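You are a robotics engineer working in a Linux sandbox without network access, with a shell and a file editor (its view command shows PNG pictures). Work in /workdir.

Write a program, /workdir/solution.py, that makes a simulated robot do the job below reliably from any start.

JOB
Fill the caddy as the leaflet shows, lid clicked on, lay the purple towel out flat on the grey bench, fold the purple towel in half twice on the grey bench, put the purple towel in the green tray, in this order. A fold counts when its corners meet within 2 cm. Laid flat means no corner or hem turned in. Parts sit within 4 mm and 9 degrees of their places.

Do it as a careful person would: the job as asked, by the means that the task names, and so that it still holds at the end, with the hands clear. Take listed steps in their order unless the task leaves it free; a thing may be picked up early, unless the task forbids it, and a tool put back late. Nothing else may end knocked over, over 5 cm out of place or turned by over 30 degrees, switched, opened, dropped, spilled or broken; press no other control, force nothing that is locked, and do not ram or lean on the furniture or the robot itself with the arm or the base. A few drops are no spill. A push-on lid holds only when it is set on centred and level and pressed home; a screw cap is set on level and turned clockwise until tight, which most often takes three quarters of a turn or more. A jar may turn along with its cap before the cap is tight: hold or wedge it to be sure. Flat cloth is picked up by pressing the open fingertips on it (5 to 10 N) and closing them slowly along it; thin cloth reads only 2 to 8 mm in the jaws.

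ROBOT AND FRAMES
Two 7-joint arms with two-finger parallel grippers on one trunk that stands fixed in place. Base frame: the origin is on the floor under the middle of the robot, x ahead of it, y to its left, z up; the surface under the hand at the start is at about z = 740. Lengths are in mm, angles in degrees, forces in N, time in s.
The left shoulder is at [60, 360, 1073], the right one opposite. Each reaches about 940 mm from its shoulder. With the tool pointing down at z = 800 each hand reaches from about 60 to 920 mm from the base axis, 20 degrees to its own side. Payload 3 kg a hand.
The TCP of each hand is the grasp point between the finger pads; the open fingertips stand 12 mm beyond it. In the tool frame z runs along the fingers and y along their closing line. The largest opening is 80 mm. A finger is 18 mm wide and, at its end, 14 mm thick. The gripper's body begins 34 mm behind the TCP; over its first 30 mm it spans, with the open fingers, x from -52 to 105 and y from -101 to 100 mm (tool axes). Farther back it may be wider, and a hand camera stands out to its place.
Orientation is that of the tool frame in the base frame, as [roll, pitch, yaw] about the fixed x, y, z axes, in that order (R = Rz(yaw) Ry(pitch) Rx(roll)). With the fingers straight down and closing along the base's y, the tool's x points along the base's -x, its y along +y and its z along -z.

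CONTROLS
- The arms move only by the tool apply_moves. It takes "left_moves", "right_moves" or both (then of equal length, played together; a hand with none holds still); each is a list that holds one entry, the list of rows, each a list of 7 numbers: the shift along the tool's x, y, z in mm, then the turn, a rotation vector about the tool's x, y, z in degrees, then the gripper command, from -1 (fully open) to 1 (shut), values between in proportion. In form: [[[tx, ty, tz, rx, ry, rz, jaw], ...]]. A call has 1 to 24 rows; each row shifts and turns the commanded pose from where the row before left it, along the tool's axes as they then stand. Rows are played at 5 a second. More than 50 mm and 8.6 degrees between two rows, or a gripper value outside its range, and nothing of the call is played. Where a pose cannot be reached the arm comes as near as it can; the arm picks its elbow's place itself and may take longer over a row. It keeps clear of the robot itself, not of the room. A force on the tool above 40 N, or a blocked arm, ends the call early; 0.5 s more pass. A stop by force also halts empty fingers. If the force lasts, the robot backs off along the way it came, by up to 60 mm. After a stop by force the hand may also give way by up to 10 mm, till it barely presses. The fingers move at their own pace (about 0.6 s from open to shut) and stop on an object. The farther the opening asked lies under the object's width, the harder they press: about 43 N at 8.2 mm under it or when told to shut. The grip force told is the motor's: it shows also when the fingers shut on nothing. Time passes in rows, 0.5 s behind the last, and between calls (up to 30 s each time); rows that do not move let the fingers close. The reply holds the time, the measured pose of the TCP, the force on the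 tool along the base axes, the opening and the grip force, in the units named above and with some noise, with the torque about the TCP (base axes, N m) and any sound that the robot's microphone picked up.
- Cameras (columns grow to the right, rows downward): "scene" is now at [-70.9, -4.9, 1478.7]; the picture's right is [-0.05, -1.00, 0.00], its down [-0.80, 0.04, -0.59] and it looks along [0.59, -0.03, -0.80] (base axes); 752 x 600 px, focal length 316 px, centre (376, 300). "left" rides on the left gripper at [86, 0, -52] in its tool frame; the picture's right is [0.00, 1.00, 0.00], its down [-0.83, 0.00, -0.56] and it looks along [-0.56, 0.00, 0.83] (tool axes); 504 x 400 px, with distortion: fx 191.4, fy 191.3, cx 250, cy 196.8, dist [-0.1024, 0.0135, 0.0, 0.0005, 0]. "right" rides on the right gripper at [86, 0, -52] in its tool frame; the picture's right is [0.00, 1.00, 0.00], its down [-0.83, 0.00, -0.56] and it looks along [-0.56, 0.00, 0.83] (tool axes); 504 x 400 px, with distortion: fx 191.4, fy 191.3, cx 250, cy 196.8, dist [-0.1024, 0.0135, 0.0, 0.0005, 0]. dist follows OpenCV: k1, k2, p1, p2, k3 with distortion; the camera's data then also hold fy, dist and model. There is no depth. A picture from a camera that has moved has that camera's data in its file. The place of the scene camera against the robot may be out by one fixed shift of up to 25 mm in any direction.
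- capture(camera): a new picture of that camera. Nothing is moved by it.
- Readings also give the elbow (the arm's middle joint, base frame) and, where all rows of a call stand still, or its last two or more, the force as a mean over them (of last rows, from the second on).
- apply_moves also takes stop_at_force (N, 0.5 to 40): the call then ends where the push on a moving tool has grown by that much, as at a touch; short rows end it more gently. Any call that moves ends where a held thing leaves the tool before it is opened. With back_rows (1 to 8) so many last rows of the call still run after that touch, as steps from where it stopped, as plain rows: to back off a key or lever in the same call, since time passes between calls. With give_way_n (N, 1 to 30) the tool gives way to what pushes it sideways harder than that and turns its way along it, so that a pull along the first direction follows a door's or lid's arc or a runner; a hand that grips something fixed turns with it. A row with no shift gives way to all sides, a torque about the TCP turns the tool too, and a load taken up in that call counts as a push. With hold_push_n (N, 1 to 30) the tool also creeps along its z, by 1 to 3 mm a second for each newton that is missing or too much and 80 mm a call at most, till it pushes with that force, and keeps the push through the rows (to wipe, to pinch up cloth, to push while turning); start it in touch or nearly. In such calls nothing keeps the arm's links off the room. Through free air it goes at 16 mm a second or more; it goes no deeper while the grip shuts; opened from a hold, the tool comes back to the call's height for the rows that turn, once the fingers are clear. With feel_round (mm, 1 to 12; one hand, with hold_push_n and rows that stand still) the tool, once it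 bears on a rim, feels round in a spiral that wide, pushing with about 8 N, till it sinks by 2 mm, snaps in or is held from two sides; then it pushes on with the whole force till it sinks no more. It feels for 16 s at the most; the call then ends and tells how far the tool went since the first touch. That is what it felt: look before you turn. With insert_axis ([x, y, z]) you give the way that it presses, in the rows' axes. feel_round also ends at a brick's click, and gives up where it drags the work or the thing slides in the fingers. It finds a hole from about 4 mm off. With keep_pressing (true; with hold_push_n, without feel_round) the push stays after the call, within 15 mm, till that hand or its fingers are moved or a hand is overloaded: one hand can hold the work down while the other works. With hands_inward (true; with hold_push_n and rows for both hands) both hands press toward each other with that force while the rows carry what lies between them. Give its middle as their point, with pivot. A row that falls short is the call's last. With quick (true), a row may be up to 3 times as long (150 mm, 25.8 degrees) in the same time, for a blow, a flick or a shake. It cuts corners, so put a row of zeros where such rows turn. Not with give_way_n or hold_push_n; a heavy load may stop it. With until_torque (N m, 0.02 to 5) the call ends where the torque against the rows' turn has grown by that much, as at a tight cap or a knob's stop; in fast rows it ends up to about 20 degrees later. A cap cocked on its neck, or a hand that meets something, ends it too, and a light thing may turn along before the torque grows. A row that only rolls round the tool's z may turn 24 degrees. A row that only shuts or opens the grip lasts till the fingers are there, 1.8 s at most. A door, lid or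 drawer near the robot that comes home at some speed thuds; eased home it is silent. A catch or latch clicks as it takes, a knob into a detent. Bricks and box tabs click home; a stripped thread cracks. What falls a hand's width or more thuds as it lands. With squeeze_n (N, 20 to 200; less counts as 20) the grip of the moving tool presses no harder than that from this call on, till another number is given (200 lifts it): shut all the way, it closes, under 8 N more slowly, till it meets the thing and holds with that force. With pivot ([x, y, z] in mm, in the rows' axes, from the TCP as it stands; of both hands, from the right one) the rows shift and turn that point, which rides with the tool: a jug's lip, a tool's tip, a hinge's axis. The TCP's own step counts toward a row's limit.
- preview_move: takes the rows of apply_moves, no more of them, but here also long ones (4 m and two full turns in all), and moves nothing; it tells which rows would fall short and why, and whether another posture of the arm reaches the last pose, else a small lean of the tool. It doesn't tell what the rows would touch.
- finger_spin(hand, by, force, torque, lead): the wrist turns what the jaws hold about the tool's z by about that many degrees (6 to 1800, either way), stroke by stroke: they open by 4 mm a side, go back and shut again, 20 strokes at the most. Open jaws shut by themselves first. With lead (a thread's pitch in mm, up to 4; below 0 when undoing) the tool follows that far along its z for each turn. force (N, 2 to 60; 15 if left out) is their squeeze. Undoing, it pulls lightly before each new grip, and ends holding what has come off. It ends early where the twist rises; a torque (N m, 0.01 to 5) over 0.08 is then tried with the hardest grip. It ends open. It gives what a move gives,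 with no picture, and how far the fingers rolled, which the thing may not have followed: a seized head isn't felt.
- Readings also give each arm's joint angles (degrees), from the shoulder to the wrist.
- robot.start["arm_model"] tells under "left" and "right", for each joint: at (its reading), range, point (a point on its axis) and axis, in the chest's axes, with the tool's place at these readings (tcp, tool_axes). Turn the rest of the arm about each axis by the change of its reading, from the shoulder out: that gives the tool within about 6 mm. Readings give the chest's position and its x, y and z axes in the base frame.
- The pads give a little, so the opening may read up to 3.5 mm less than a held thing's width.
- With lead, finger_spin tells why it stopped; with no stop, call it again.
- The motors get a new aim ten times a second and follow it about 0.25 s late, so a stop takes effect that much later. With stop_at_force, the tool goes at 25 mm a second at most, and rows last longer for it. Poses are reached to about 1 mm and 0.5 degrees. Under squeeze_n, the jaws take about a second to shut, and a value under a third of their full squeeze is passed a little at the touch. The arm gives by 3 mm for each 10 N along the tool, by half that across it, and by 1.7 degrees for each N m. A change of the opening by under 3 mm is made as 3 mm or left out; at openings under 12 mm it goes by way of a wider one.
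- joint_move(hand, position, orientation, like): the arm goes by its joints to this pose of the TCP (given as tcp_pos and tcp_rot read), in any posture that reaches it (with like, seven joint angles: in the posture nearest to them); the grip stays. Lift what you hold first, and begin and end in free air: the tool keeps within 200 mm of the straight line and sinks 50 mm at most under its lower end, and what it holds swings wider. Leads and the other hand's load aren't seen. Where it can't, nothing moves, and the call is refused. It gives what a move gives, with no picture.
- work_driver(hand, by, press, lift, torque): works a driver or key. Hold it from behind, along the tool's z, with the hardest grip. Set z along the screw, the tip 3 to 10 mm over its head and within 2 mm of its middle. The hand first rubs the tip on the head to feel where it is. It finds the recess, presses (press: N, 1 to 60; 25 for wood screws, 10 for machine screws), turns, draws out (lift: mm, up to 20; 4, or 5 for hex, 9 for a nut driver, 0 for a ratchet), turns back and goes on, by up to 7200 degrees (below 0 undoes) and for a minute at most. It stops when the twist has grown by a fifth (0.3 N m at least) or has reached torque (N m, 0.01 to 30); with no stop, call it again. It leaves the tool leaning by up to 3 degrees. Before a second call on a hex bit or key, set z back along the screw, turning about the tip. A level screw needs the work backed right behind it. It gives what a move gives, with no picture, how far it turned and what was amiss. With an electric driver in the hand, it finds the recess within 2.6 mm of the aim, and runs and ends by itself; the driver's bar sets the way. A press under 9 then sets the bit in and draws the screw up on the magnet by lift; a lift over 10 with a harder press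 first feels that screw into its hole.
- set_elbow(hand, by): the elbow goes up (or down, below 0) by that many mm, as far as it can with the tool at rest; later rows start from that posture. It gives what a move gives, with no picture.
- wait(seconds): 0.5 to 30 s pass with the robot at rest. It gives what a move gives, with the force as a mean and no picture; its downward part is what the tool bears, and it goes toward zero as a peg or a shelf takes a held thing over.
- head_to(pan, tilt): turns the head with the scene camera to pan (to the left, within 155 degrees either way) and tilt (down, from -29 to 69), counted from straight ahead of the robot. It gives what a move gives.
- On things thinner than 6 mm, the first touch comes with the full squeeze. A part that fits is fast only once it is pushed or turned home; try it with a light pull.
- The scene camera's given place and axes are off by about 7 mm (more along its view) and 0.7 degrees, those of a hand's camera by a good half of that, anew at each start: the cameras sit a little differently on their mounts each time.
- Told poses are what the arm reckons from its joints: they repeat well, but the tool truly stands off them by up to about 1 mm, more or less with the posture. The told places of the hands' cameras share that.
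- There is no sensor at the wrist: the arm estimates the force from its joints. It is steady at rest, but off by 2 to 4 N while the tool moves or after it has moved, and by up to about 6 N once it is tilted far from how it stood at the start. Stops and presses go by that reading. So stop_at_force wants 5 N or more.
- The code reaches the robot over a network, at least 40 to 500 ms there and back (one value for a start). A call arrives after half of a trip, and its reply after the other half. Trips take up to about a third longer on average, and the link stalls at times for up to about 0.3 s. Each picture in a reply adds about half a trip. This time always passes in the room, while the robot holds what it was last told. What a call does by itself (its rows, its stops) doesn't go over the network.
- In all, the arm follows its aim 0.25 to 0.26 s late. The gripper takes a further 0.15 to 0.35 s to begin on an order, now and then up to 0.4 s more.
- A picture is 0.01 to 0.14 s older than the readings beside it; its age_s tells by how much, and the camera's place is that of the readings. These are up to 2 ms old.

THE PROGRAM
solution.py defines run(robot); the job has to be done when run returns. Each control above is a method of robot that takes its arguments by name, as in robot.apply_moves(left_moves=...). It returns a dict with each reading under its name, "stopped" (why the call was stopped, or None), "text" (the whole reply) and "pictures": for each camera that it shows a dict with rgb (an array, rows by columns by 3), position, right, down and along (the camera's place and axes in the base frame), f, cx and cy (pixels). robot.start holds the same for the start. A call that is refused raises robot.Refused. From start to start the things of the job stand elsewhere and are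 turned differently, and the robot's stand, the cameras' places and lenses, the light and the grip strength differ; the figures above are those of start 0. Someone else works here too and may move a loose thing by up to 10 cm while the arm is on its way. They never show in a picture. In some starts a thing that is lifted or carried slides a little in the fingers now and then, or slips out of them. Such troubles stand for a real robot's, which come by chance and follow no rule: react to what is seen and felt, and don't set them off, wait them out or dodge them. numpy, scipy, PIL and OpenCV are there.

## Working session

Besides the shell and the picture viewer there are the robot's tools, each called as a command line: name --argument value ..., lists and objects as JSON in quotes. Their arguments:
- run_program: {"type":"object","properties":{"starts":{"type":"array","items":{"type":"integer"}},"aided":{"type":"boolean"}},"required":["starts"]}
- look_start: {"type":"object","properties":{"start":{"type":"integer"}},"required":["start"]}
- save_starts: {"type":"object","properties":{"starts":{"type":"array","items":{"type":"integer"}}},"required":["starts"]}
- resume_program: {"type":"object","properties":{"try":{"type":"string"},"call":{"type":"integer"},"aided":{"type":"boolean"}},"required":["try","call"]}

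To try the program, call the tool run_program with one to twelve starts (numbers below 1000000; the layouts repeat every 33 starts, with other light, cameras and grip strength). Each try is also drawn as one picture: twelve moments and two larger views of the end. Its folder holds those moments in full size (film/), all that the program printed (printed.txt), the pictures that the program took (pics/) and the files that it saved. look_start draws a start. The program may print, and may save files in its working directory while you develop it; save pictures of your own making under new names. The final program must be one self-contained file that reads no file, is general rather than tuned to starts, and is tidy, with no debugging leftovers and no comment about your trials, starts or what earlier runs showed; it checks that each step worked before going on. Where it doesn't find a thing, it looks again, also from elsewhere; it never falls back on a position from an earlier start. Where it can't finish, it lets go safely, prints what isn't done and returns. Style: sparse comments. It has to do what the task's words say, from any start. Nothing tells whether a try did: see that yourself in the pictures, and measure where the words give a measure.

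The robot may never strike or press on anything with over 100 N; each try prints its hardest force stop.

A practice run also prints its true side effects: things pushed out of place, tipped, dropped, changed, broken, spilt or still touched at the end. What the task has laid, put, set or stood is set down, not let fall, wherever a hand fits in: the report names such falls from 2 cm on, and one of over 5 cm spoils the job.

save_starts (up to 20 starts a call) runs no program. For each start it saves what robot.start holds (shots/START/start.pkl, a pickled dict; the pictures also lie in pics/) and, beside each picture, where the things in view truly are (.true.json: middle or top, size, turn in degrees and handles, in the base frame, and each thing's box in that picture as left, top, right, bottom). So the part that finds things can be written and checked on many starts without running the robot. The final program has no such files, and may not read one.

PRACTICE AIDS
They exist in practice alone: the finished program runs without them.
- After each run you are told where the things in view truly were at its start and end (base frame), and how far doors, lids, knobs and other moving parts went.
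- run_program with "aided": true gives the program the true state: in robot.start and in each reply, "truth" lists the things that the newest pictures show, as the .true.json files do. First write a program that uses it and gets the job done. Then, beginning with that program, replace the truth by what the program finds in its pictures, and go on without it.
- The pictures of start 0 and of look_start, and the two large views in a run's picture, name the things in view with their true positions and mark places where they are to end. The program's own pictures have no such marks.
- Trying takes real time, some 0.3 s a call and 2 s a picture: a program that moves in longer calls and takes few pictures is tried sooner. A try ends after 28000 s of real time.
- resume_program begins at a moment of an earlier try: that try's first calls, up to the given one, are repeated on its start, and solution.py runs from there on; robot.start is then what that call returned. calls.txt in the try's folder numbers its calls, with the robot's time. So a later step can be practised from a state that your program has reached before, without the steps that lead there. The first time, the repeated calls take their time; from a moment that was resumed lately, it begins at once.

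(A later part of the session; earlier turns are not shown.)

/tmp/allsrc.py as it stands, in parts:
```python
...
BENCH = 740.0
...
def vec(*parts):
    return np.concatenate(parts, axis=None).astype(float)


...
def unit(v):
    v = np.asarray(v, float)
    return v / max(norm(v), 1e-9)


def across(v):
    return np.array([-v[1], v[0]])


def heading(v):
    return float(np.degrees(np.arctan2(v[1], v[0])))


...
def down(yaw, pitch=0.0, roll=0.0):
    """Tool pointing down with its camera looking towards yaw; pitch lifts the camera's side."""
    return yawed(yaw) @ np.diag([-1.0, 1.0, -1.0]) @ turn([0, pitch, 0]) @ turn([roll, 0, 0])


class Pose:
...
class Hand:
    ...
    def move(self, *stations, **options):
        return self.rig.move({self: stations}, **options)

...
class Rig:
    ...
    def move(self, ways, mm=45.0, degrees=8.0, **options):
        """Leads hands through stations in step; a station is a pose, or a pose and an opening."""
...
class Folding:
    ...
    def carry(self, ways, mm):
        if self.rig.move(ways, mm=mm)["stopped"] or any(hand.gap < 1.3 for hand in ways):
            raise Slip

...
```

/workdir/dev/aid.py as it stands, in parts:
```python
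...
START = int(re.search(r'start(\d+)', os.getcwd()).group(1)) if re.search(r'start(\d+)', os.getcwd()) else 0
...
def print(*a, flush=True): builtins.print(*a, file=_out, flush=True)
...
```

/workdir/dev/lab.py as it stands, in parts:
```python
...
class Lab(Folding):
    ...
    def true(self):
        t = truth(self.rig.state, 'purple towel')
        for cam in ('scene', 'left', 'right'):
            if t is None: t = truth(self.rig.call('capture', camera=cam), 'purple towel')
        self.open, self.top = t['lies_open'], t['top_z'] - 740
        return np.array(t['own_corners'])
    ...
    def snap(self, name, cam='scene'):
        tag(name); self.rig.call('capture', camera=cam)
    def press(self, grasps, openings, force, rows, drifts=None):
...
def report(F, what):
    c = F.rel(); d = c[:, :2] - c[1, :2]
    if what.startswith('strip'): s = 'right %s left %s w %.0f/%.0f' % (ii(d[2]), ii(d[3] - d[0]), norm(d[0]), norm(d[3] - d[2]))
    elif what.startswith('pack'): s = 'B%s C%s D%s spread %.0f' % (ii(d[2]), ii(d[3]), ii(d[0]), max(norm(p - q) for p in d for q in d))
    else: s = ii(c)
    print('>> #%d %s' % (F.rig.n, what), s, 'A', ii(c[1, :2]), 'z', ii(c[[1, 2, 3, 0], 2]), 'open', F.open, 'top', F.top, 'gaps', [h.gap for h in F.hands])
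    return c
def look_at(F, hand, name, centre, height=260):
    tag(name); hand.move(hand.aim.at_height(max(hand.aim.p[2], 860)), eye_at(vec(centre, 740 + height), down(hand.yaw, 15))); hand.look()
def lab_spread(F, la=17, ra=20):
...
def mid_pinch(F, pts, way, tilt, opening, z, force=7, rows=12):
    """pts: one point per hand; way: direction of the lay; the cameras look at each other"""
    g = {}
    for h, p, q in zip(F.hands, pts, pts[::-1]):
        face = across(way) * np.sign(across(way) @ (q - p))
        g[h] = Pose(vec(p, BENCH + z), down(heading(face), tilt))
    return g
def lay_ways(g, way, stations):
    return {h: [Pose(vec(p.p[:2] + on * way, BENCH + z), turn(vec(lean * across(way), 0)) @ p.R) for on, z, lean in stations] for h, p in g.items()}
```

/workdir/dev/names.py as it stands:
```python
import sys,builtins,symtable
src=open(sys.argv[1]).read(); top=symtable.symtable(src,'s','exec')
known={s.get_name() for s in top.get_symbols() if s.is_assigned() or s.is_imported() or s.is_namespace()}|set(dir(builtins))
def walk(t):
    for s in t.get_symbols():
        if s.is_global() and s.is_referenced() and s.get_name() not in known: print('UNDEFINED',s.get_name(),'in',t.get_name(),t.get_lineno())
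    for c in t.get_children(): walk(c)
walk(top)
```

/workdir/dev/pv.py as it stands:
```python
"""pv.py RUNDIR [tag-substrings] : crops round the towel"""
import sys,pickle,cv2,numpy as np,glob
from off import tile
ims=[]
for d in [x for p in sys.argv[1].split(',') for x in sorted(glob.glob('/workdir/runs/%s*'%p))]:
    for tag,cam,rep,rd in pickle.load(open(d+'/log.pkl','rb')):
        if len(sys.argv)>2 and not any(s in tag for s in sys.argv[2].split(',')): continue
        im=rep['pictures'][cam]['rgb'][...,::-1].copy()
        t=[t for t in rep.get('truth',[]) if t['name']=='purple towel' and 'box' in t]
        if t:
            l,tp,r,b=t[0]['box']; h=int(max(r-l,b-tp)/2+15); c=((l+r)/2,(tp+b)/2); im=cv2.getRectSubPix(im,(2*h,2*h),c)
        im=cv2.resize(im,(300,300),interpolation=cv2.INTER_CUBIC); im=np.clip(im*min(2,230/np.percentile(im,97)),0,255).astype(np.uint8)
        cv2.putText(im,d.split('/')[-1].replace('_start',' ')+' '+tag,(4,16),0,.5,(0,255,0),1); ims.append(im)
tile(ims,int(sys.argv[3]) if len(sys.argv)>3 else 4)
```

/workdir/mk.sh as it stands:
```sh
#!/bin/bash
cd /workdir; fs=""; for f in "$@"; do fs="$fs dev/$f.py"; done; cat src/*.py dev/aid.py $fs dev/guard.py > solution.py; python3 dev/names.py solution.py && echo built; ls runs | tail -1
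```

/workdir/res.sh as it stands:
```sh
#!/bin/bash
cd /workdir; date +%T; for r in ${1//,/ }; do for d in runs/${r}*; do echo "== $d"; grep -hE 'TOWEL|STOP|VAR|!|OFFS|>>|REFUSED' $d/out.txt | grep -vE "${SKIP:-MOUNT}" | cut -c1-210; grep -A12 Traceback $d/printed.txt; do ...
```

run_program --starts '[1,5,10]' --aided true

```text
start 1: the program ran to its end; ended at 88 s after 38 calls; force stops 1, the hardest at 52 N; side effects: ct towel is still touched; picture: runs/040_start1/film.png
truly, at the start (base frame, mm): hand cream jar middle [460.0, -186.0, 765.0], turned -140.0 degrees; nail oil bottle middle [390.0, -272.0, 781.0], turned 7.0 degrees; sanding block middle [296.0, -214.0, 760.0], turned -22.0 degrees; nail file middle [316.0, -275.0, 805.0], turned -90.0 degrees; cuticle stick middle [317.0, -312.0, 805.0], turned -90.0 degrees; dotting pen middle [318.0, -352.0, 806.0], turned -90.0 degrees; dusting brush middle [474.0, -287.0, 787.0], turned 163.0 degrees; cream jar lid middle [388.0, -213.0, 754.0], turned -90.0 degrees; purple towel middle [444.0, 48.0, 754.0], its own corners [[460.0, 60.0, 743.0], [557.0, -28.0, 746.0], [390.0, -109.0, 743.0], [325.0, 146.0, 743.0]], 48% lying open; grey bench top [648.0, 52.0, 740.0], turned -90.0 degrees; green tray top [421.0, 373.0, 744.0], turned -103.0 degrees; wooden caddy middle [558.0, -253.0, 762.0], turned -90.0 degrees; caddy work board middle [453.0, -253.0, 755.0], turned -90.0 degrees; caddy leaflet middle [795.0, 15.0, 873.0], turned -105.0 degrees; green tray middle [421.0, 373.0, 749.0], turned -103.0 degrees; laundry bin middle [801.0, -373.0, 770.0], turned -70.0 degrees
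truly, at the end (base frame, mm): hand cream jar middle [460.0, -186.0, 765.0], turned -140.0 degrees; nail oil bottle middle [390.0, -272.0, 781.0], turned 7.0 degrees; sanding block middle [296.0, -214.0, 760.0], turned -22.0 degrees; nail file middle [316.0, -275.0, 805.0], turned -90.0 degrees; cuticle stick middle [317.0, -312.0, 805.0], turned -90.0 degrees; dotting pen middle [318.0, -352.0, 806.0], turned -90.0 degrees; dusting brush middle [474.0, -287.0, 787.0], turned 163.0 degrees; cream jar lid middle [388.0, -213.0, 754.0], turned -90.0 degrees; purple towel middle [476.0, 125.0, 747.0], its own corners [[389.0, 238.0, 743.0], [402.0, 1.0, 743.0], [406.0, 3.0, 749.0], [401.0, 223.0, 749.0]], 44% lying open; grey bench top [648.0, 52.0, 740.0], turned -90.0 degrees; green tray top [421.0, 373.0, 744.0], turned -103.0 degrees; green tray middle [421.0, 373.0, 749.0], turned -103.0 degrees; caddy leaflet middle [796.0, 15.0, 873.0], turned -104.0 degrees; wooden caddy middle [558.0, -253.0, 762.0], turned -90.0 degrees; caddy work board middle [453.0, -253.0, 755.0], turned -90.0 degrees; pink t-shirt middle [762.0, 486.0, 775.0], its own corners (two of the hem, then the upper outer ends) [[786.0, 426.0, 741.0], [739.0, 476.0, 741.0], [772.0, 593.0, 741.0], [800.0, 510.0, 741.0]], the middle of its top edge [783.0, 502.0, 817.0], 17% lying open

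start 5: the program ran to its end; ended at 140 s after 58 calls; force stops 1, the hardest at 40 N; side effects: none; picture: runs/040_start5/film.png
truly, at the start (base frame, mm): hand cream jar middle [453.0, -173.0, 765.0], turned -90.0 degrees; nail oil bottle middle [475.0, -234.0, 781.0], turned 158.0 degrees; sanding block middle [436.0, -507.0, 752.0], turned 179.0 degrees; nail file middle [316.0, -275.0, 805.0], turned -90.0 degrees; cuticle stick middle [317.0, -312.0, 805.0], turned -90.0 degrees; dotting pen middle [318.0, -352.0, 806.0], turned -90.0 degrees; dusting brush middle [442.0, -357.0, 787.0], turned 81.0 degrees; cream jar lid middle [383.0, -178.0, 754.0], turned -103.0 degrees; purple towel middle [444.0, 48.0, 754.0], its own corners [[460.0, 60.0, 743.0], [557.0, -28.0, 746.0], [390.0, -109.0, 743.0], [325.0, 146.0, 743.0]], 48% lying open; grey bench top [648.0, 52.0, 740.0], turned -90.0 degrees; green tray top [420.0, 343.0, 744.0], turned -85.0 degrees; caddy leaflet middle [792.0, 103.0, 873.0], turned -97.0 degrees; wooden caddy middle [558.0, -253.0, 762.0], turned -90.0 degrees; green tray middle [420.0, 343.0, 749.0], turned -85.0 degrees; caddy work board middle [453.0, -253.0, 755.0], turned -90.0 degrees
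truly, at the end (base frame, mm): hand cream jar middle [453.0, -173.0, 765.0], turned -90.0 degrees; nail oil bottle middle [475.0, -234.0, 781.0], turned 158.0 degrees; sanding block middle [436.0, -507.0, 752.0], turned 179.0 degrees; nail file middle [316.0, -275.0, 805.0], turned -90.0 degrees; cuticle stick middle [317.0, -312.0, 805.0], turned -90.0 degrees; dotting pen middle [318.0, -352.0, 806.0], turned -90.0 degrees; dusting brush middle [442.0, -357.0, 787.0], turned 81.0 degrees; cream jar lid middle [383.0, -178.0, 754.0], turned -103.0 degrees; purple towel middle [426.0, 344.0, 757.0], its own corners [[358.0, 267.0, 763.0], [389.0, 237.0, 759.0], [382.0, 251.0, 772.0], [348.0, 295.0, 748.0]], 31% lying open; grey bench top [648.0, 52.0, 740.0], turned -90.0 degrees; green tray top [421.0, 378.0, 744.0], turned -86.0 degrees; green tray middle [421.0, 378.0, 749.0], turned -86.0 degrees; caddy work board middle [453.0, -253.0, 755.0], turned -90.0 degrees; wooden caddy middle [558.0, -253.0, 762.0], turned -90.0 degrees; pink t-shirt middle [762.0, 486.0, 775.0], its own corners (two of the hem, then the upper outer ends) [[786.0, 426.0, 741.0], [739.0, 476.0, 741.0], [772.0, 593.0, 741.0], [800.0, 510.0, 741.0]], the middle of its top edge [783.0, 502.0, 817.0], 17% lying open; caddy leaflet middle [792.0, 103.0, 873.0], turned -97.0 degrees

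start 10: the program ran to its end; ended at 86 s after 37 calls; force stops 1, the hardest at 60 N; side effects: ct towel is still touched; picture: runs/040_start10/film.png
truly, at the start (base frame, mm): hand cream jar middle [453.0, -173.0, 765.0], turned -90.0 degrees; nail oil bottle middle [477.0, -251.0, 781.0], turned 44.0 degrees; sanding block middle [292.0, -179.0, 760.0], turned 28.0 degrees; nail file middle [316.0, -275.0, 805.0], turned -90.0 degrees; cuticle stick middle [316.0, -312.0, 805.0], turned -90.0 degrees; dotting pen middle [318.0, -352.0, 806.0], turned -90.0 degrees; dusting brush middle [403.0, -303.0, 787.0], turned -35.0 degrees; cream jar lid middle [388.0, -213.0, 754.0], turned -90.0 degrees; purple towel middle [444.0, 48.0, 754.0], its own corners [[460.0, 60.0, 743.0], [557.0, -28.0, 746.0], [390.0, -109.0, 743.0], [326.0, 146.0, 743.0]], 48% lying open; grey bench top [648.0, 52.0, 740.0], turned -90.0 degrees; green tray top [469.0, 380.0, 744.0], turned -99.0 degrees; caddy leaflet middle [796.0, -27.0, 873.0], turned -106.0 degrees; wooden caddy middle [558.0, -253.0, 762.0], turned -90.0 degrees; caddy work board middle [453.0, -253.0, 755.0], turned -90.0 degrees; green tray middle [469.0, 380.0, 749.0], turned -99.0 degrees
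truly, at the end (base frame, mm): hand cream jar middle [453.0, -173.0, 765.0], turned -90.0 degrees; nail oil bottle middle [477.0, -251.0, 781.0], turned 44.0 degrees; sanding block middle [292.0, -179.0, 760.0], turned 28.0 degrees; nail file middle [316.0, -275.0, 805.0], turned -90.0 degrees; cuticle stick middle [316.0, -312.0, 805.0], turned -90.0 degrees; cream jar lid middle [388.0, -213.0, 754.0], turned -90.0 degrees; purple towel middle [465.0, 161.0, 752.0], its own corners [[370.0, 162.0, 743.0], [430.0, 45.0, 743.0], [418.0, 42.0, 744.0], [378.0, 190.0, 742.0]], 30% lying open; grey bench top [648.0, 52.0, 740.0], turned -90.0 degrees; green tray top [469.0, 380.0, 744.0], turned -99.0 degrees; green tray middle [469.0, 380.0, 749.0], turned -99.0 degrees; caddy leaflet middle [796.0, -27.0, 873.0], turned -106.0 degrees; pink t-shirt middle [762.0, 485.0, 775.0], its own corners (two of the hem, then the upper outer ends) [[786.0, 425.0, 741.0], [739.0, 476.0, 741.0], [772.0, 593.0, 741.0], [801.0, 510.0, 741.0]], the middle of its top edge [784.0, 501.0, 817.0], 17% lying open; wooden caddy middle [558.0, -253.0, 762.0], turned -90.0 degrees; caddy work board middle [453.0, -253.0, 755.0], turned -90.0 degrees
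```

```bash
cd /workdir; ./res.sh 040 met,pack 4
```

```text
00:30:17
== runs/040_start1
>> VAR {'e1': -7, 'o1': 40, 'sw': 27, 'e2': 10, 'o2': 60, 'tilt': 8, 'tray': (70, 35, 35)}
>> first 16 19 [4.0, 4.0] [[21,-2,13],[19,1,13]]
>> #16 flat [[333,141,4],[336,-135,5],[-1,-139,3],[-3,136,3]] A [336,-135] z [5,3,3,4] open 1.0 top 6.0 gaps [59.4, 60.1]
>> #23 pinched [[307,141,4],[307,-135,5],[31,-141,3],[30,137,3]] A [307,-135] z [5,3,3,4] open 0.84 top 43.0 gaps [4.0, 4.0]
>> #24 strip hanging right [-15,-9] left [-8,-4] w 272/276 A [79,-133] z [25,45,40,27] open 0.12 top 188.0 gaps [4.0, 4.0]
>> #25 strip held right [9,-5] left [7,-5] w 278/278 A [100,-138] z [3,8,9,3] open 0.47 top 32.0 gaps [4.0, 4.0]
>> #27 strip right [8,-3] left [18,0] w 276/279 A [98,-136] z [3,8,9,3] open 0.5 top 25.0 gaps [29.9, 29.9]
>> met None ['[0,-28,1,0,0,0]', '[0,-1,1,0,0,0]'] ['left hand out of reach, approached as far as the arm can: row 4 (row 4: the arm would meet the other arm; short by 29.0 mm and 0.0 degrees)', "left joints all
>> #36 pinched2 [[96,118,3],[91,-97,3],[98,-98,9],[111,106,9]] A [91,-97] z [3,9,9,3] open 0.41 top 51.0 gaps [8.3, 9.4]
>> #37 pack hanging B[7,-1] C[13,169] D[-5,179] spread 180 A [98,-85] z [3,9,10,3] open 0.34 top 83.0 gaps [8.3, 9.4]
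>> CRASH File "solution.py", line 1698, in run | F.carry(lay_ways(g, way, [(*a, 0), (*b, 0), (85, 38, 20)]), 15); report(F, 'pack held') | File "solution.py", line 1369, in carry | raise Slip | <run_path>.Slip
== runs/040_start10
>> VAR {'e1': -5, 'o1': 40, 'sw': 30, 'e2': 12, 'o2': 60, 'tilt': 5, 'tray': (60, 22, 0)}
>> first 16 19 [4.2, 4.5] [[21,-1,15],[19,1,13]]
>> #16 flat [[332,134,3],[330,-141,3],[-6,-142,3],[-6,131,3]] A [330,-141] z [3,3,3,3] open 1.0 top 8.0 gaps [59.9, 59.9]
>> #22 pinched [[303,136,3],[301,-140,3],[12,-142,3],[12,137,3]] A [301,-140] z [3,3,3,3] open 0.9 top 41.0 gaps [3.1, 3.9]
>> #23 strip hanging right [-6,-3] left [-6,3] w 272/278 A [53,-137] z [25,24,27,27] open 0.12 top 184.0 gaps [3.1, 3.9]
>> #24 strip held right [-11,-2] left [-11,0] w 277/279 A [93,-137] z [3,6,6,3] open 0.5 top 29.0 gaps [2.8, 3.9]
>> #26 strip right [-11,-2] left [-11,1] w 276/279 A [93,-137] z [3,5,5,3] open 0.52 top 19.0 gaps [30.0, 29.7]
>> met None ['[0,-46,0,0,0,0]', '[2,39,2,0,0,0]'] ['left hand out of reach, approached as far as the arm can: row 3 (row 3: the arm would meet the other arm; short by 8.0 mm and 0.0 degrees)', "left joints allo
>> #35 pinched2 [[95,119,3],[94,-110,3],[83,-111,6],[85,109,4]] A [94,-110] z [3,6,4,3] open 0.41 top 49.0 gaps [12.3, 11.2]
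>> #36 pack hanging B[-11,-5] C[-75,136] D[-72,125] spread 155 A [155,-85] z [3,3,45,27] open 0.24 top 115.0 gaps [12.3, 11.2]
>> CRASH File "solution.py", line 1698, in run | F.carry(lay_ways(g, way, [(*a, 0), (*b, 0), (85, 38, 20)]), 15); report(F, 'pack held') | File "solution.py", line 1369, in carry | raise Slip | <run_path>.Slip
== runs/040_start5
>> VAR {'e1': -8, 'o1': 50, 'sw': 24, 'e2': 8, 'o2': 50, 'tilt': 12, 'tray': (50, 25, 25)}
>> first 16 19 [4.4, 4.8] [[21,-2,13],[18,2,13]]
>> #16 flat [[333,141,4],[333,-137,5],[-2,-141,3],[-5,132,3]] A [333,-137] z [5,3,3,4] open 1.0 top 6.0 gaps [60.2, 59.5]
>> #22 pinched [[304,140,4],[302,-136,5],[26,-141,3],[28,138,3]] A [302,-136] z [5,3,3,4] open 0.86 top 44.0 gaps [4.8, 4.8]
>> #23 strip hanging right [-15,-8] left [-7,-5] w 275/278 A [74,-135] z [21,40,40,28] open 0.1 top 188.0 gaps [4.8, 4.8]
>> #24 strip held right [7,-7] left [-2,-6] w 278/279 A [92,-132] z [3,7,9,3] open 0.47 top 33.0 gaps [4.8, 4.8]
>> #26 strip right [7,-7] left [-1,-6] w 278/279 A [92,-132] z [3,7,9,3] open 0.52 top 14.0 gaps [29.6, 29.6]
>> met None ['[1,-11,1,0,0,0]', '[1,0,1,0,0,0]'] ['left hand out of reach, approached as far as the arm can: row 4 (row 4: the arm would meet the other arm; short by 11.0 mm and 0.0 degrees)', "left joints allo
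>> #35 pinched2 [[88,103,3],[94,-109,3],[101,-114,7],[88,100,9]] A [94,-109] z [3,7,9,3] open 0.43 top 48.0 gaps [8.8, 6.1]
>> #36 pack hanging B[2,-8] C[-18,12] D[-20,-2] spread 28 A [112,5] z [3,14,54,42] open 0.11 top 166.0 gaps [8.8, 6.1]
>> #37 pack held B[-1,1] C[-7,81] D[-11,46] spread 81 A [97,26] z [3,9,3,3] open 0.28 top 47.0 gaps [8.5, 5.4]
>> #38 pack hanging B[-3,-4] C[-19,42] D[-24,22] spread 49 A [112,-31] z [6,16,54,41] open 0.13 top 166.0 gaps [8.5, 5.1]
>> #39 pack held B[-3,3] C[-1,75] D[-7,48] spread 75 A [95,24] z [3,8,3,4] open 0.28 top 45.0 gaps [8.2, 4.8]
>> #40 pack hanging B[-2,-8] C[-21,24] D[-24,7] spread 37 A [114,-8] z [3,12,54,38] open 0.11 top 165.0 gaps [8.2, 4.8]
>> #41 pack held B[-5,4] C[-12,78] D[-17,45] spread 79 A [98,23] z [3,8,3,5] open 0.28 top 45.0 gaps [7.8, 4.8]
>> #43 pack B[-4,5] C[-13,78] D[-18,45] spread 79 A [99,21] z [3,8,3,5] open 0.3 top 37.0 gaps [39.8, 39.8]
>> size [184.53729646 165.05216483] -9.501091003417969
>> tray {'name': 'green tray', 'centre': [422.0, 377.0, 749.0], 'size': [210.0, 250.0, 18.0], 'yaw': -86.0, 'tilt': 0, 'foot_top_z': [740.0, 758.0]}
>> #54 pack pinched B[-4,5] C[-9,78] D[-15,45] spread 79 A [83,-5] z [3,8,3,5] open 0.3 top 50.0 gaps [3.4, 39.8]
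>> #55 pack dragged B[-7,14] C[-40,58] D[-31,30] spread 70 A [96,191] z [19,32,8,23] open 0.3 top 50.0 gaps [3.1, 39.8]
>> #56 pack in tray B[-7,14] C[-41,58] D[-31,30] spread 71 A [96,191] z [19,32,8,23] open 0.31 top 39.0 gaps [45.6, 39.8]
```

View /workdir/pics/a.png

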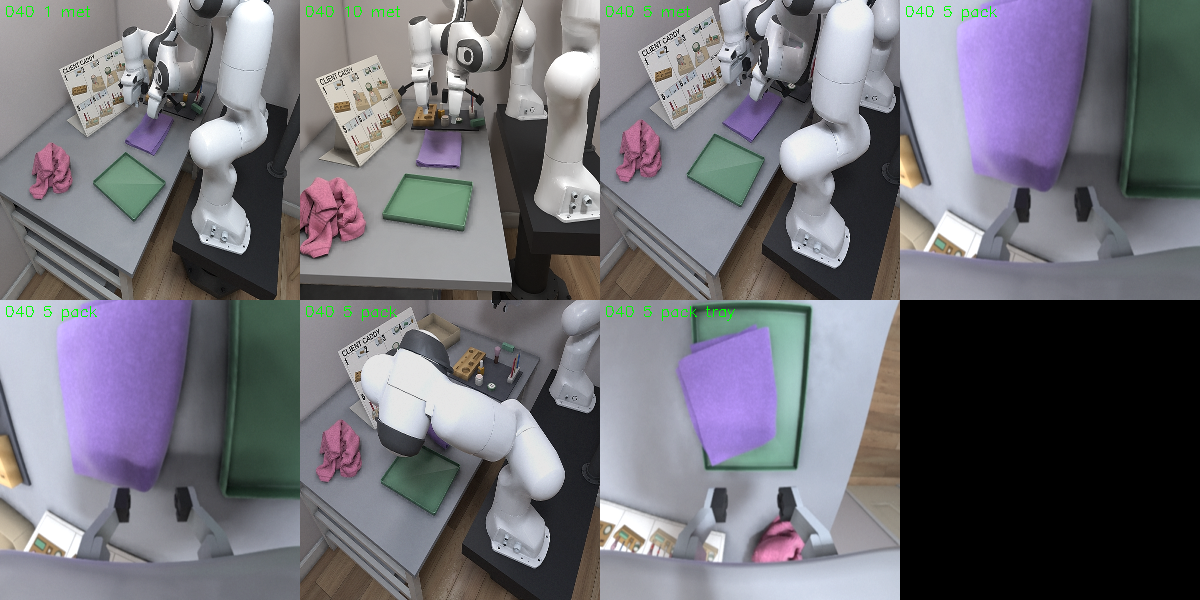

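```bash
cd /workdir; cat >> dev/lab.py <<'E'
def lab_fold1(F, e1=-8.5, o1=45, lean=45, inset=20):
    rig = F.rig
    c = F.true()[:, :2]; way = unit(c[0] + c[1] - c[2] - c[3])
    g = mid_pinch(F, [(c[i] + c[j]) / 2 + e1 * way - s * inset * across(way) for i, j, s in ((3, 0, 1), (2, 1, -1))], way, 0, o1, 19)
    F.press(g, {h: o1 for h in F.hands}, 7, 12); report(F, 'pinched')
    F.carry(lay_ways(g, way, [(0, 190, 0), (-90, 190, 0)]), 20); report(F, 'strip hanging')
    z = max(32, 102 * np.sin(np.radians(lean)) - 34 * np.cos(np.radians(lean)) + 8)
    F.carry(lay_ways(g, way, [(-75, 168, 0), (-30, 140, 0), (85, z, lean)]), 15); report(F, 'strip held')
    rig.move({h: [(h.aim, 25)] * 3 for h in F.hands})
    rig.move(lay_ways(g, way, [(120, z + 25, lean), (125, 130, 0)]), mm=15)
    return report(F, 'strip')
E
cat > dev/m3.py <<'E'
VARS = {1: dict(lean=35, at=50, e2=7.7, o2=60),
        5: dict(lean=42, at=65, e2=7.7, o2=50),
        10: dict(lean=30, at=80, e2=7.7, o2=60),
        13: dict(lean=35, at=60, e2=0, o2=60)}
def run(robot):
    V = VARS[START % 33]; print('>> VAR', V)
    F = Lab(robot); rig = F.rig; L, R = F.hands
    lab_spread(F, 16, 19); lab_fold1(F, lean=V['lean'])
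    R.move(Pose([430, -340, 1000], down(0)))
    c = F.true()[:, :2]; hem = c.mean(0); way = unit(c[0] + c[3] - c[1] - c[2]); ahead = -across(way)
    g = {L: Pose(vec(hem + V['at'] * ahead + V['e2'] * way, BENCH + 24), down(heading(ahead)))}
    F.press(g, {L: V['o2']}, 8, 15); report(F, 'pinched2')
    for n, ramp in enumerate(([(-100, 142), (-10, 118)], [(-100, 135), (-20, 128)], [(-100, 125), (-20, 115)], [(-100, 142), (-10, 118)])):
        F.carry(lay_ways(g, way, [(0, 175, 0), (-110, 175, 0)]), 20); report(F, 'pack hanging')
        if n == 0: F.snap('hang')
        F.carry(lay_ways(g, way, [(*p, 0) for p in ramp] + [(90, 40, 30)]), 15); report(F, 'pack held')
    L.move(*[(L.aim, 35)] * 3, *lay_ways(g, way, [(125, 65, 30), (130, 130, 0)])[L], mm=15); report(F, 'pack')
    look_at(F, L, 'pack', hem + 80 * ahead + 30 * way, 220)
E
./mk.sh lab m3 && python3 dev/mock.py 1 | tail -2
```

```text
built
040_start5
>> #42 pack B[-167,-81] C[-232,174] D[-97,88] spread 290 A [264,-74] z [6,3,3,3] open 0.48 top 42.0 gaps [35.0, 25.0]
```

run_program --starts '[1,5,10,13]' --aided true

```text
start 1: the program ran to its end; ended at 119 s after 45 calls; force stops 0; side effects: none; picture: runs/041_start1/film.png
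truly, at the start (base frame, mm): hand cream jar middle [460.0, -186.0, 765.0], turned -140.0 degrees; nail oil bottle middle [390.0, -272.0, 781.0], turned 7.0 degrees; sanding block middle [296.0, -214.0, 760.0], turned -22.0 degrees; nail file middle [316.0, -275.0, 805.0], turned -90.0 degrees; cuticle stick middle [317.0, -312.0, 805.0], turned -90.0 degrees; dotting pen middle [318.0, -352.0, 806.0], turned -90.0 degrees; dusting brush middle [474.0, -287.0, 787.0], turned 163.0 degrees; cream jar lid middle [388.0, -213.0, 754.0], turned -90.0 degrees; purple towel middle [444.0, 48.0, 754.0], its own corners [[460.0, 60.0, 743.0], [557.0, -28.0, 746.0], [390.0, -109.0, 743.0], [325.0, 146.0, 743.0]], 48% lying open; grey bench top [648.0, 52.0, 740.0], turned -90.0 degrees; green tray top [421.0, 373.0, 744.0], turned -103.0 degrees; wooden caddy middle [558.0, -253.0, 762.0], turned -90.0 degrees; caddy work board middle [453.0, -253.0, 755.0], turned -90.0 degrees; caddy leaflet middle [795.0, 15.0, 873.0], turned -105.0 degrees; green tray middle [421.0, 373.0, 749.0], turned -103.0 degrees; laundry bin middle [801.0, -373.0, 770.0], turned -70.0 degrees
truly, at the end (base frame, mm): hand cream jar middle [460.0, -186.0, 765.0], turned -140.0 degrees; nail oil bottle middle [390.0, -272.0, 781.0], turned 7.0 degrees; sanding block middle [296.0, -214.0, 760.0], turned -22.0 degrees; nail file middle [316.0, -275.0, 805.0], turned -90.0 degrees; cuticle stick middle [317.0, -312.0, 805.0], turned -90.0 degrees; dotting pen middle [318.0, -352.0, 806.0], turned -90.0 degrees; dusting brush middle [474.0, -287.0, 787.0], turned 163.0 degrees; cream jar lid middle [388.0, -213.0, 754.0], turned -90.0 degrees; purple towel middle [442.0, 82.0, 756.0], its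 own corners [[356.0, 32.0, 743.0], [367.0, 18.0, 746.0], [364.0, 20.0, 752.0], [373.0, 63.0, 743.0]], 26% lying open; grey bench top [648.0, 52.0, 740.0], turned -90.0 degrees; green tray top [421.0, 373.0, 744.0], turned -103.0 degrees; caddy work board middle [453.0, -253.0, 755.0], turned -90.0 degrees; caddy leaflet middle [795.0, 15.0, 873.0], turned -105.0 degrees; wooden caddy middle [558.0, -253.0, 762.0], turned -90.0 degrees; green tray middle [421.0, 373.0, 749.0], turned -103.0 degrees; laundry bin middle [801.0, -373.0, 770.0], turned -70.0 degrees

start 5: the program ran to its end; ended at 120 s after 44 calls; force stops 0; side effects: none; picture: runs/041_start5/film.png
truly, at the start (base frame, mm): hand cream jar middle [453.0, -173.0, 765.0], turned -90.0 degrees; nail oil bottle middle [475.0, -234.0, 781.0], turned 158.0 degrees; sanding block middle [436.0, -507.0, 752.0], turned 179.0 degrees; nail file middle [316.0, -275.0, 805.0], turned -90.0 degrees; cuticle stick middle [317.0, -312.0, 805.0], turned -90.0 degrees; dotting pen middle [318.0, -352.0, 806.0], turned -90.0 degrees; dusting brush middle [442.0, -357.0, 787.0], turned 81.0 degrees; cream jar lid middle [383.0, -178.0, 754.0], turned -103.0 degrees; purple towel middle [444.0, 48.0, 754.0], its own corners [[460.0, 60.0, 743.0], [557.0, -28.0, 746.0], [390.0, -109.0, 743.0], [325.0, 146.0, 743.0]], 48% lying open; grey bench top [648.0, 52.0, 740.0], turned -90.0 degrees; green tray top [420.0, 343.0, 744.0], turned -85.0 degrees; caddy leaflet middle [792.0, 103.0, 873.0], turned -97.0 degrees; wooden caddy middle [558.0, -253.0, 762.0], turned -90.0 degrees; green tray middle [420.0, 343.0, 749.0], turned -85.0 degrees; caddy work board middle [453.0, -253.0, 755.0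], turned -90.0 degrees
truly, at the end (base frame, mm): hand cream jar middle [453.0, -173.0, 765.0], turned -90.0 degrees; nail oil bottle middle [475.0, -234.0, 781.0], turned 158.0 degrees; sanding block middle [436.0, -507.0, 752.0], turned 179.0 degrees; nail file middle [316.0, -275.0, 805.0], turned -90.0 degrees; cuticle stick middle [317.0, -312.0, 805.0], turned -90.0 degrees; dotting pen middle [318.0, -352.0, 806.0], turned -90.0 degrees; dusting brush middle [442.0, -357.0, 787.0], turned 81.0 degrees; cream jar lid middle [383.0, -178.0, 754.0], turned -103.0 degrees; purple towel middle [449.0, 82.0, 754.0], its own corners [[361.0, 39.0, 743.0], [345.0, 40.0, 745.0], [345.0, 37.0, 750.0], [374.0, 94.0, 744.0]], 30% lying open; grey bench top [648.0, 52.0, 740.0], turned -90.0 degrees; green tray top [420.0, 343.0, 744.0], turned -85.0 degrees; caddy leaflet middle [792.0, 103.0, 873.0], turned -97.0 degrees; caddy work board middle [453.0, -253.0, 755.0], turned -90.0 degrees; wooden caddy middle [558.0, -253.0, 762.0], turned -90.0 degrees; green tray middle [420.0, 343.0, 749.0], turned -85.0 degrees

start 10: the program ran to its end; ended at 110 s after 44 calls; force stops 0; side effects: none; picture: runs/041_start10/film.png
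truly, at the start (base frame, mm): hand cream jar middle [453.0, -173.0, 765.0], turned -90.0 degrees; nail oil bottle middle [477.0, -251.0, 781.0], turned 44.0 degrees; sanding block middle [292.0, -179.0, 760.0], turned 28.0 degrees; nail file middle [316.0, -275.0, 805.0], turned -90.0 degrees; cuticle stick middle [316.0, -312.0, 805.0], turned -90.0 degrees; dotting pen middle [318.0, -352.0, 806.0], turned -90.0 degrees; dusting brush middle [403.0, -303.0, 787.0], turned -35.0 degrees; cream jar lid middle [388.0, -213.0, 754.0], turned -90.0 degrees; purple towel middle [444.0, 48.0, 754.0], its own corners [[460.0, 60.0, 743.0], [557.0, -28.0, 746.0], [390.0, -109.0, 743.0], [326.0, 146.0, 743.0]], 48% lying open; grey bench top [648.0, 52.0, 740.0], turned -90.0 degrees; green tray top [469.0, 380.0, 744.0], turned -99.0 degrees; caddy leaflet middle [796.0, -27.0, 873.0], turned -106.0 degrees; wooden caddy middle [558.0, -253.0, 762.0], turned -90.0 degrees; caddy work board middle [453.0, -253.0, 755.0], turned -90.0 degrees; green tray middle [469.0, 380.0, 749.0], turned -99.0 degrees
truly, at the end (base frame, mm): hand cream jar middle [453.0, -173.0, 765.0], turned -90.0 degrees; nail oil bottle middle [477.0, -251.0, 781.0], turned 44.0 degrees; sanding block middle [292.0, -179.0, 760.0], turned 28.0 degrees; nail file middle [316.0, -275.0, 805.0], turned -90.0 degrees; cuticle stick middle [316.0, -312.0, 805.0], turned -90.0 degrees; dotting pen middle [318.0, -352.0, 806.0], turned -90.0 degrees; dusting brush middle [403.0, -303.0, 787.0], turned -35.0 degrees; cream jar lid middle [388.0, -213.0, 754.0], turned -90.0 degrees; purple towel middle [456.0, 86.0, 755.0], its own corners [[381.0, 22.0, 743.0], [373.0, 11.0, 750.0], [382.0, 15.0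, 753.0], [394.0, 59.0, 743.0]], 28% lying open; grey bench top [648.0, 52.0, 740.0], turned -90.0 degrees; green tray top [469.0, 380.0, 744.0], turned -99.0 degrees; caddy work board middle [453.0, -253.0, 755.0], turned -90.0 degrees; caddy leaflet middle [796.0, -27.0, 873.0], turned -106.0 degrees; wooden caddy middle [558.0, -253.0, 762.0], turned -90.0 degrees; green tray middle [469.0, 380.0, 749.0], turned -99.0 degrees

start 13: the program ran to its end; ended at 116 s after 44 calls; force stops 0; side effects: none; picture: runs/041_start13/film.png
truly, at the start (base frame, mm): hand cream jar middle [453.0, -173.0, 765.0], turned -90.0 degrees; nail oil bottle middle [373.0, -287.0, 781.0], turned 59.0 degrees; sanding block middle [327.0, -433.0, 752.0], turned -169.0 degrees; nail file middle [316.0, -275.0, 805.0], turned -90.0 degrees; cuticle stick middle [317.0, -312.0, 805.0], turned -90.0 degrees; dotting pen middle [318.0, -352.0, 806.0], turned -90.0 degrees; dusting brush middle [400.0, -344.0, 787.0], turned 45.0 degrees; cream jar lid middle [373.0, -170.0, 754.0], turned -9.0 degrees; purple towel middle [444.0, 48.0, 754.0], its own corners [[460.0, 60.0, 743.0], [557.0, -28.0, 746.0], [390.0, -109.0, 743.0], [325.0, 146.0, 743.0]], 48% lying open; grey bench top [648.0, 52.0, 740.0], turned -90.0 degrees; green tray top [441.0, 337.0, 744.0], turned -73.0 degrees; wooden caddy middle [558.0, -253.0, 762.0], turned -90.0 degrees; green tray middle [441.0, 337.0, 749.0], turned -73.0 degrees; caddy work board middle [453.0, -253.0, 755.0], turned -90.0 degrees; caddy leaflet middle [769.0, -17.0, 873.0], turned -84.0 degrees; laundry bin middle [805.0, -369.0, 770.0], turned -88.0 degrees
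truly, at the end (base frame, mm): hand cream jar middle [453.0, -173.0, 765.0], turned -90.0 degrees; nail oil bottle middle [373.0, -287.0, 781.0], turned 59.0 degrees; sanding block middle [327.0, -433.0, 752.0], turned -169.0 degrees; nail file middle [316.0, -275.0, 805.0], turned -90.0 degrees; cuticle stick middle [317.0, -312.0, 805.0], turned -90.0 degrees; dotting pen middle [318.0, -352.0, 806.0], turned -90.0 degrees; dusting brush middle [400.0, -344.0, 787.0], turned 45.0 degrees; cream jar lid middle [373.0, -170.0, 754.0], turned -9.0 degrees; purple towel middle [460.0, 81.0, 756.0], its own corners [[384.0, 18.0, 743.0], [390.0, 6.0, 745.0], [380.0, 18.0, 753.0], [398.0, 54.0, 743.0]], 27% lying open; grey bench top [648.0, 52.0, 740.0], turned -90.0 degrees; green tray top [441.0, 337.0, 744.0], turned -73.0 degrees; caddy leaflet middle [770.0, -17.0, 873.0], turned -84.0 degrees; caddy work board middle [453.0, -253.0, 755.0], turned -90.0 degrees; wooden caddy middle [558.0, -253.0, 762.0], turned -90.0 degrees; green tray middle [441.0, 337.0, 749.0], turned -73.0 degrees; laundry bin middle [805.0, -369.0, 770.0], turned -88.0 degrees
```

```bash
cd /workdir; ./res.sh 041 hang,pack 4
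```

```text
00:38:44
== runs/041_start1
>> VAR {'lean': 35, 'at': 50, 'e2': 7.7, 'o2': 60}
>> first 16 19 [4.3, 5.4] [[21,-1,12],[18,1,14]]
>> #16 flat [[335,144,3],[336,-135,3],[0,-135,3],[-1,139,3]] A [336,-135] z [3,3,3,3] open 1.0 top 6.0 gaps [60.1, 59.8]
>> #23 pinched [[306,146,3],[307,-131,3],[31,-144,3],[18,133,3]] A [307,-131] z [3,3,3,3] open 0.86 top 44.0 gaps [4.0, 4.0]
>> #24 strip hanging right [1,-10] left [1,-11] w 277/276 A [67,-134] z [25,44,39,27] open 0.13 top 188.0 gaps [4.0, 4.0]
>> #25 strip held right [8,-10] left [8,-10] w 278/278 A [98,-138] z [4,6,9,3] open 0.49 top 39.0 gaps [4.0, 4.0]
>> #27 strip right [7,-9] left [8,-10] w 278/277 A [98,-138] z [4,6,9,3] open 0.52 top 21.0 gaps [24.8, 24.8]
>> #33 pinched2 [[78,115,3],[86,-104,4],[93,-113,5],[87,104,9]] A [86,-104] z [4,5,9,3] open 0.43 top 54.0 gaps [9.4, 24.8]
>> #34 pack hanging B[-6,-2] C[6,43] D[-5,19] spread 47 A [93,-120] z [38,48,59,37] open 0.12 top 183.0 gaps [9.4, 24.8]
>> #36 pack held B[-3,4] C[1,63] D[-4,8] spread 63 A [75,-26] z [9,14,3,3] open 0.25 top 49.0 gaps [9.4, 24.8]
>> #37 pack hanging B[-6,-5] C[10,41] D[-2,26] spread 49 A [90,-108] z [36,49,62,36] open 0.13 top 181.0 gaps [9.4, 24.8]
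>> #38 pack held B[-3,2] C[6,48] D[-8,10] spread 48 A [74,-26] z [8,14,3,3] open 0.26 top 49.0 gaps [9.4, 24.8]
>> #39 pack hanging B[-4,-6] C[12,26] D[-3,25] spread 36 A [90,-102] z [35,47,59,36] open 0.13 top 180.0 gaps [9.4, 24.8]
>> #40 pack held B[-1,0] C[5,42] D[-10,13] spread 42 A [77,-26] z [5,11,3,3] open 0.24 top 47.0 gaps [9.4, 24.8]
>> #41 pack hanging B[-7,-12] C[14,22] D[-1,25] spread 40 A [90,-87] z [36,49,60,40] open 0.13 top 179.0 gaps [9.0, 24.8]
>> #42 pack held B[-3,2] C[5,45] D[-11,14] spread 45 A [76,-28] z [6,12,3,3] open 0.25 top 47.0 gaps [9.0, 24.8]
>> #43 pack B[-3,2] C[6,45] D[-11,14] spread 45 A [74,-28] z [6,12,3,3] open 0.26 top 39.0 gaps [35.3, 24.8]
== runs/041_start10
>> VAR {'lean': 30, 'at': 80, 'e2': 7.7, 'o2': 60}
>> first 16 19 [4.2, 4.2] [[20,-1,15],[19,1,14]]
>> #16 flat [[332,137,3],[331,-140,3],[-5,-142,3],[-6,130,3]] A [331,-140] z [3,3,3,3] open 1.0 top 7.0 gaps [59.9, 59.9]
>> #22 pinched [[299,140,3],[300,-137,3],[22,-142,3],[27,136,3]] A [300,-137] z [3,3,3,3] open 0.84 top 43.0 gaps [4.2, 4.5]
>> #23 strip hanging right [-4,-5] left [1,-7] w 275/273 A [62,-138] z [24,39,41,26] open 0.1 top 187.0 gaps [4.2, 4.5]
>> #24 strip held right [11,-6] left [10,-5] w 277/278 A [86,-136] z [8,8,10,5] open 0.49 top 32.0 gaps [3.9, 4.2]
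>> #26 strip right [12,-6] left [10,-5] w 277/278 A [86,-136] z [7,8,10,5] open 0.53 top 18.0 gaps [24.9, 25.2]
>> #32 pinched2 [[91,128,6],[85,-108,7],[97,-113,8],[104,117,9]] A [85,-108] z [7,8,9,6] open 0.43 top 53.0 gaps [10.1, 25.2]
>> #33 pack hanging B[-5,-14] C[-3,50] D[-23,35] spread 64 A [114,-127] z [29,39,50,33] open 0.12 top 184.0 gaps [10.1, 25.2]
>> #35 pack held B[11,-5] C[25,36] D[2,11] spread 44 A [82,-27] z [6,9,3,3] open 0.27 top 54.0 gaps [9.2, 25.2]
>> #36 pack hanging B[-1,-7] C[16,41] D[-6,43] spread 51 A [97,-123] z [31,41,48,32] open 0.11 top 182.0 gaps [9.0, 25.2]
>> #37 pack held B[9,-5] C[21,50] D[4,7] spread 56 A [83,-28] z [15,13,3,3] open 0.27 top 47.0 gaps [8.7, 25.2]
>> #38 pack hanging B[0,-6] C[15,34] D[2,40] spread 46 A [96,-119] z [30,39,50,29] open 0.11 top 181.0 gaps [8.4, 25.2]
>> #39 pack held B[6,3] C[17,51] D[5,14] spread 54 A [84,-34] z [7,12,3,3] open 0.27 top 45.0 gaps [8.4, 25.2]
>> #40 pack hanging B[4,-5] C[20,31] D[6,36] spread 41 A [94,-117] z [27,37,49,27] open 0.12 top 179.0 gaps [8.1, 25.2]
>> #41 pack held B[8,3] C[20,48] D[7,11] spread 52 A [81,-35] z [10,13,3,3] open 0.27 top 44.0 gaps [7.8, 25.2]
>> #42 pack B[9,4] C[21,48] D[8,11] spread 52 A [80,-35] z [10,13,3,3] open 0.28 top 42.0 gaps [35.0, 25.2]
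== runs/041_start13
>> VAR {'lean': 35, 'at': 60, 'e2': 0, 'o2': 60}
>> first 16 19 [4.4, 4.4] [[21,-1,13],[20,2,14]]
>> #16 flat [[332,140,4],[333,-137,5],[-4,-139,3],[-5,136,3]] A [333,-137] z [5,3,3,4] open 1.0 top 6.0 gaps [59.6, 59.7]
>> #22 pinched [[300,144,5],[303,-131,5],[25,-139,3],[27,139,3]] A [303,-131] z [5,3,3,5] open 0.84 top 43.0 gaps [4.3, 4.2]
>> #23 strip hanging right [-11,-13] left [-8,-8] w 273/278 A [66,-127] z [20,40,41,31] open 0.1 top 189.0 gaps [4.3, 4.2]
>> #24 strip held right [9,-11] left [-8,-9] w 277/279 A [91,-129] z [3,7,7,3] open 0.45 top 41.0 gaps [4.2, 3.9]
>> #26 strip right [9,-10] left [-7,-9] w 277/278 A [90,-129] z [3,6,7,3] open 0.52 top 17.0 gaps [25.2, 24.9]
>> #32 pinched2 [[100,123,3],[85,-101,3],[94,-111,6],[93,109,8]] A [85,-101] z [3,6,8,3] open 0.43 top 53.0 gaps [9.0, 24.9]
>> #33 pack hanging B[-3,-17] C[0,29] D[-1,19] spread 46 A [94,-115] z [35,43,56,34] open 0.12 top 180.0 gaps [9.0, 24.9]
>> #35 pack held B[-2,1] C[3,62] D[0,5] spread 62 A [88,-26] z [8,14,3,3] open 0.26 top 48.0 gaps [8.4, 24.9]
>> #36 pack hanging B[-10,-10] C[24,27] D[4,14] spread 50 A [98,-103] z [29,43,47,27] open 0.12 top 181.0 gaps [7.9, 24.9]
>> #37 pack held B[-7,7] C[21,57] D[-2,8] spread 61 A [93,-32] z [8,13,3,3] open 0.26 top 45.0 gaps [7.8, 24.9]
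>> #38 pack hanging B[-13,-8] C[24,23] D[2,15] spread 48 A [103,-105] z [25,42,46,23] open 0.12 top 181.0 gaps [7.5, 24.9]
>> #39 pack held B[-9,8] C[13,40] D[-6,12] spread 42 A [95,-34] z [5,13,3,3] open 0.25 top 46.0 gaps [7.4, 24.9]
>> #40 pack hanging B[-12,-15] C[16,22] D[0,16] spread 46 A [108,-105] z [22,40,44,22] open 0.12 top 181.0 gaps [7.2, 24.9]
>> #41 pack held B[-10,12] C[8,47] D[-6,11] spread 48 A [98,-39] z [6,13,3,3] open 0.25 top 44.0 gaps [6.8, 24.9]
>> #42 pack B[-10,12] C[8,48] D[-6,12] spread 49 A [97,-40] z [5,13,3,3] open 0.27 top 44.0 gaps [34.8, 24.9]
== runs/041_start5
>> VAR {'lean': 42, 'at': 65, 'e2': 7.7, 'o2': 50}
>> first 16 19 [4.4, 4.8] [[21,-2,13],[18,2,13]]
>> #16 flat [[332,142,4],[334,-136,5],[0,-141,3],[-5,131,3]] A [334,-136] z [5,3,3,4] open 1.0 top 6.0 gaps [60.2, 59.5]
>> #22 pinched [[302,144,4],[304,-132,5],[28,-145,3],[21,134,3]] A [304,-132] z [5,3,3,4] open 0.84 top 43.0 gaps [4.1, 4.4]
>> #23 strip hanging right [-10,-12] left [-7,-8] w 274/277 A [70,-131] z [21,40,42,27] open 0.11 top 188.0 gaps [4.4, 4.4]
>> #24 strip held right [5,-9] left [1,-7] w 276/278 A [100,-135] z [3,6,9,3] open 0.43 top 54.0 gaps [4.1, 4.1]
>> #26 strip right [6,-9] left [1,-7] w 276/278 A [99,-137] z [3,6,9,3] open 0.51 top 15.0 gaps [25.2, 25.2]
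>> #32 pinched2 [[90,119,3],[78,-100,3],[82,-109,5],[94,108,9]] A [78,-100] z [3,5,9,3] open 0.43 top 65.0 gaps [6.5, 25.2]
>> #33 pack hanging B[2,-10] C[36,40] D[23,39] spread 60 A [57,-109] z [63,65,67,51] open 0.13 top 190.0 gaps [6.5, 25.2]
>> #35 pack held B[0,-1] C[37,46] D[18,-3] spread 60 A [52,-3] z [4,10,3,3] open 0.28 top 54.0 gaps [5.4, 25.2]
>> #36 pack hanging B[0,-31] C[40,19] D[24,18] spread 64 A [55,-93] z [65,69,68,49] open 0.14 top 188.0 gaps [5.1, 25.2]
>> #37 pack held B[0,-2] C[41,42] D[21,-6] spread 60 A [50,-2] z [4,10,3,3] open 0.28 top 53.0 gaps [5.1, 25.2]
>> #38 pack hanging B[14,-42] C[42,40] D[27,38] spread 87 A [55,-106] z [62,60,73,47] open 0.14 top 186.0 gaps [4.8, 25.2]
>> #39 pack held B[1,-7] C[35,39] D[18,-7] spread 57 A [50,0] z [6,10,3,3] open 0.28 top 48.0 gaps [4.8, 25.2]
>> #40 pack hanging B[25,-42] C[38,52] D[22,51] spread 95 A [60,-113] z [55,49,72,46] open 0.14 top 180.0 gaps [4.8, 25.2]
>> #41 pack held B[0,-4] C[29,53] D[16,-2] spread 64 A [52,-5] z [5,10,4,3] open 0.28 top 52.0 gaps [4.8, 25.2]
>> #42 pack B[0,-3] C[29,54] D[16,-1] spread 64 A [52,-6] z [5,10,4,3] open 0.3 top 36.0 gaps [34.7, 25.2]
```

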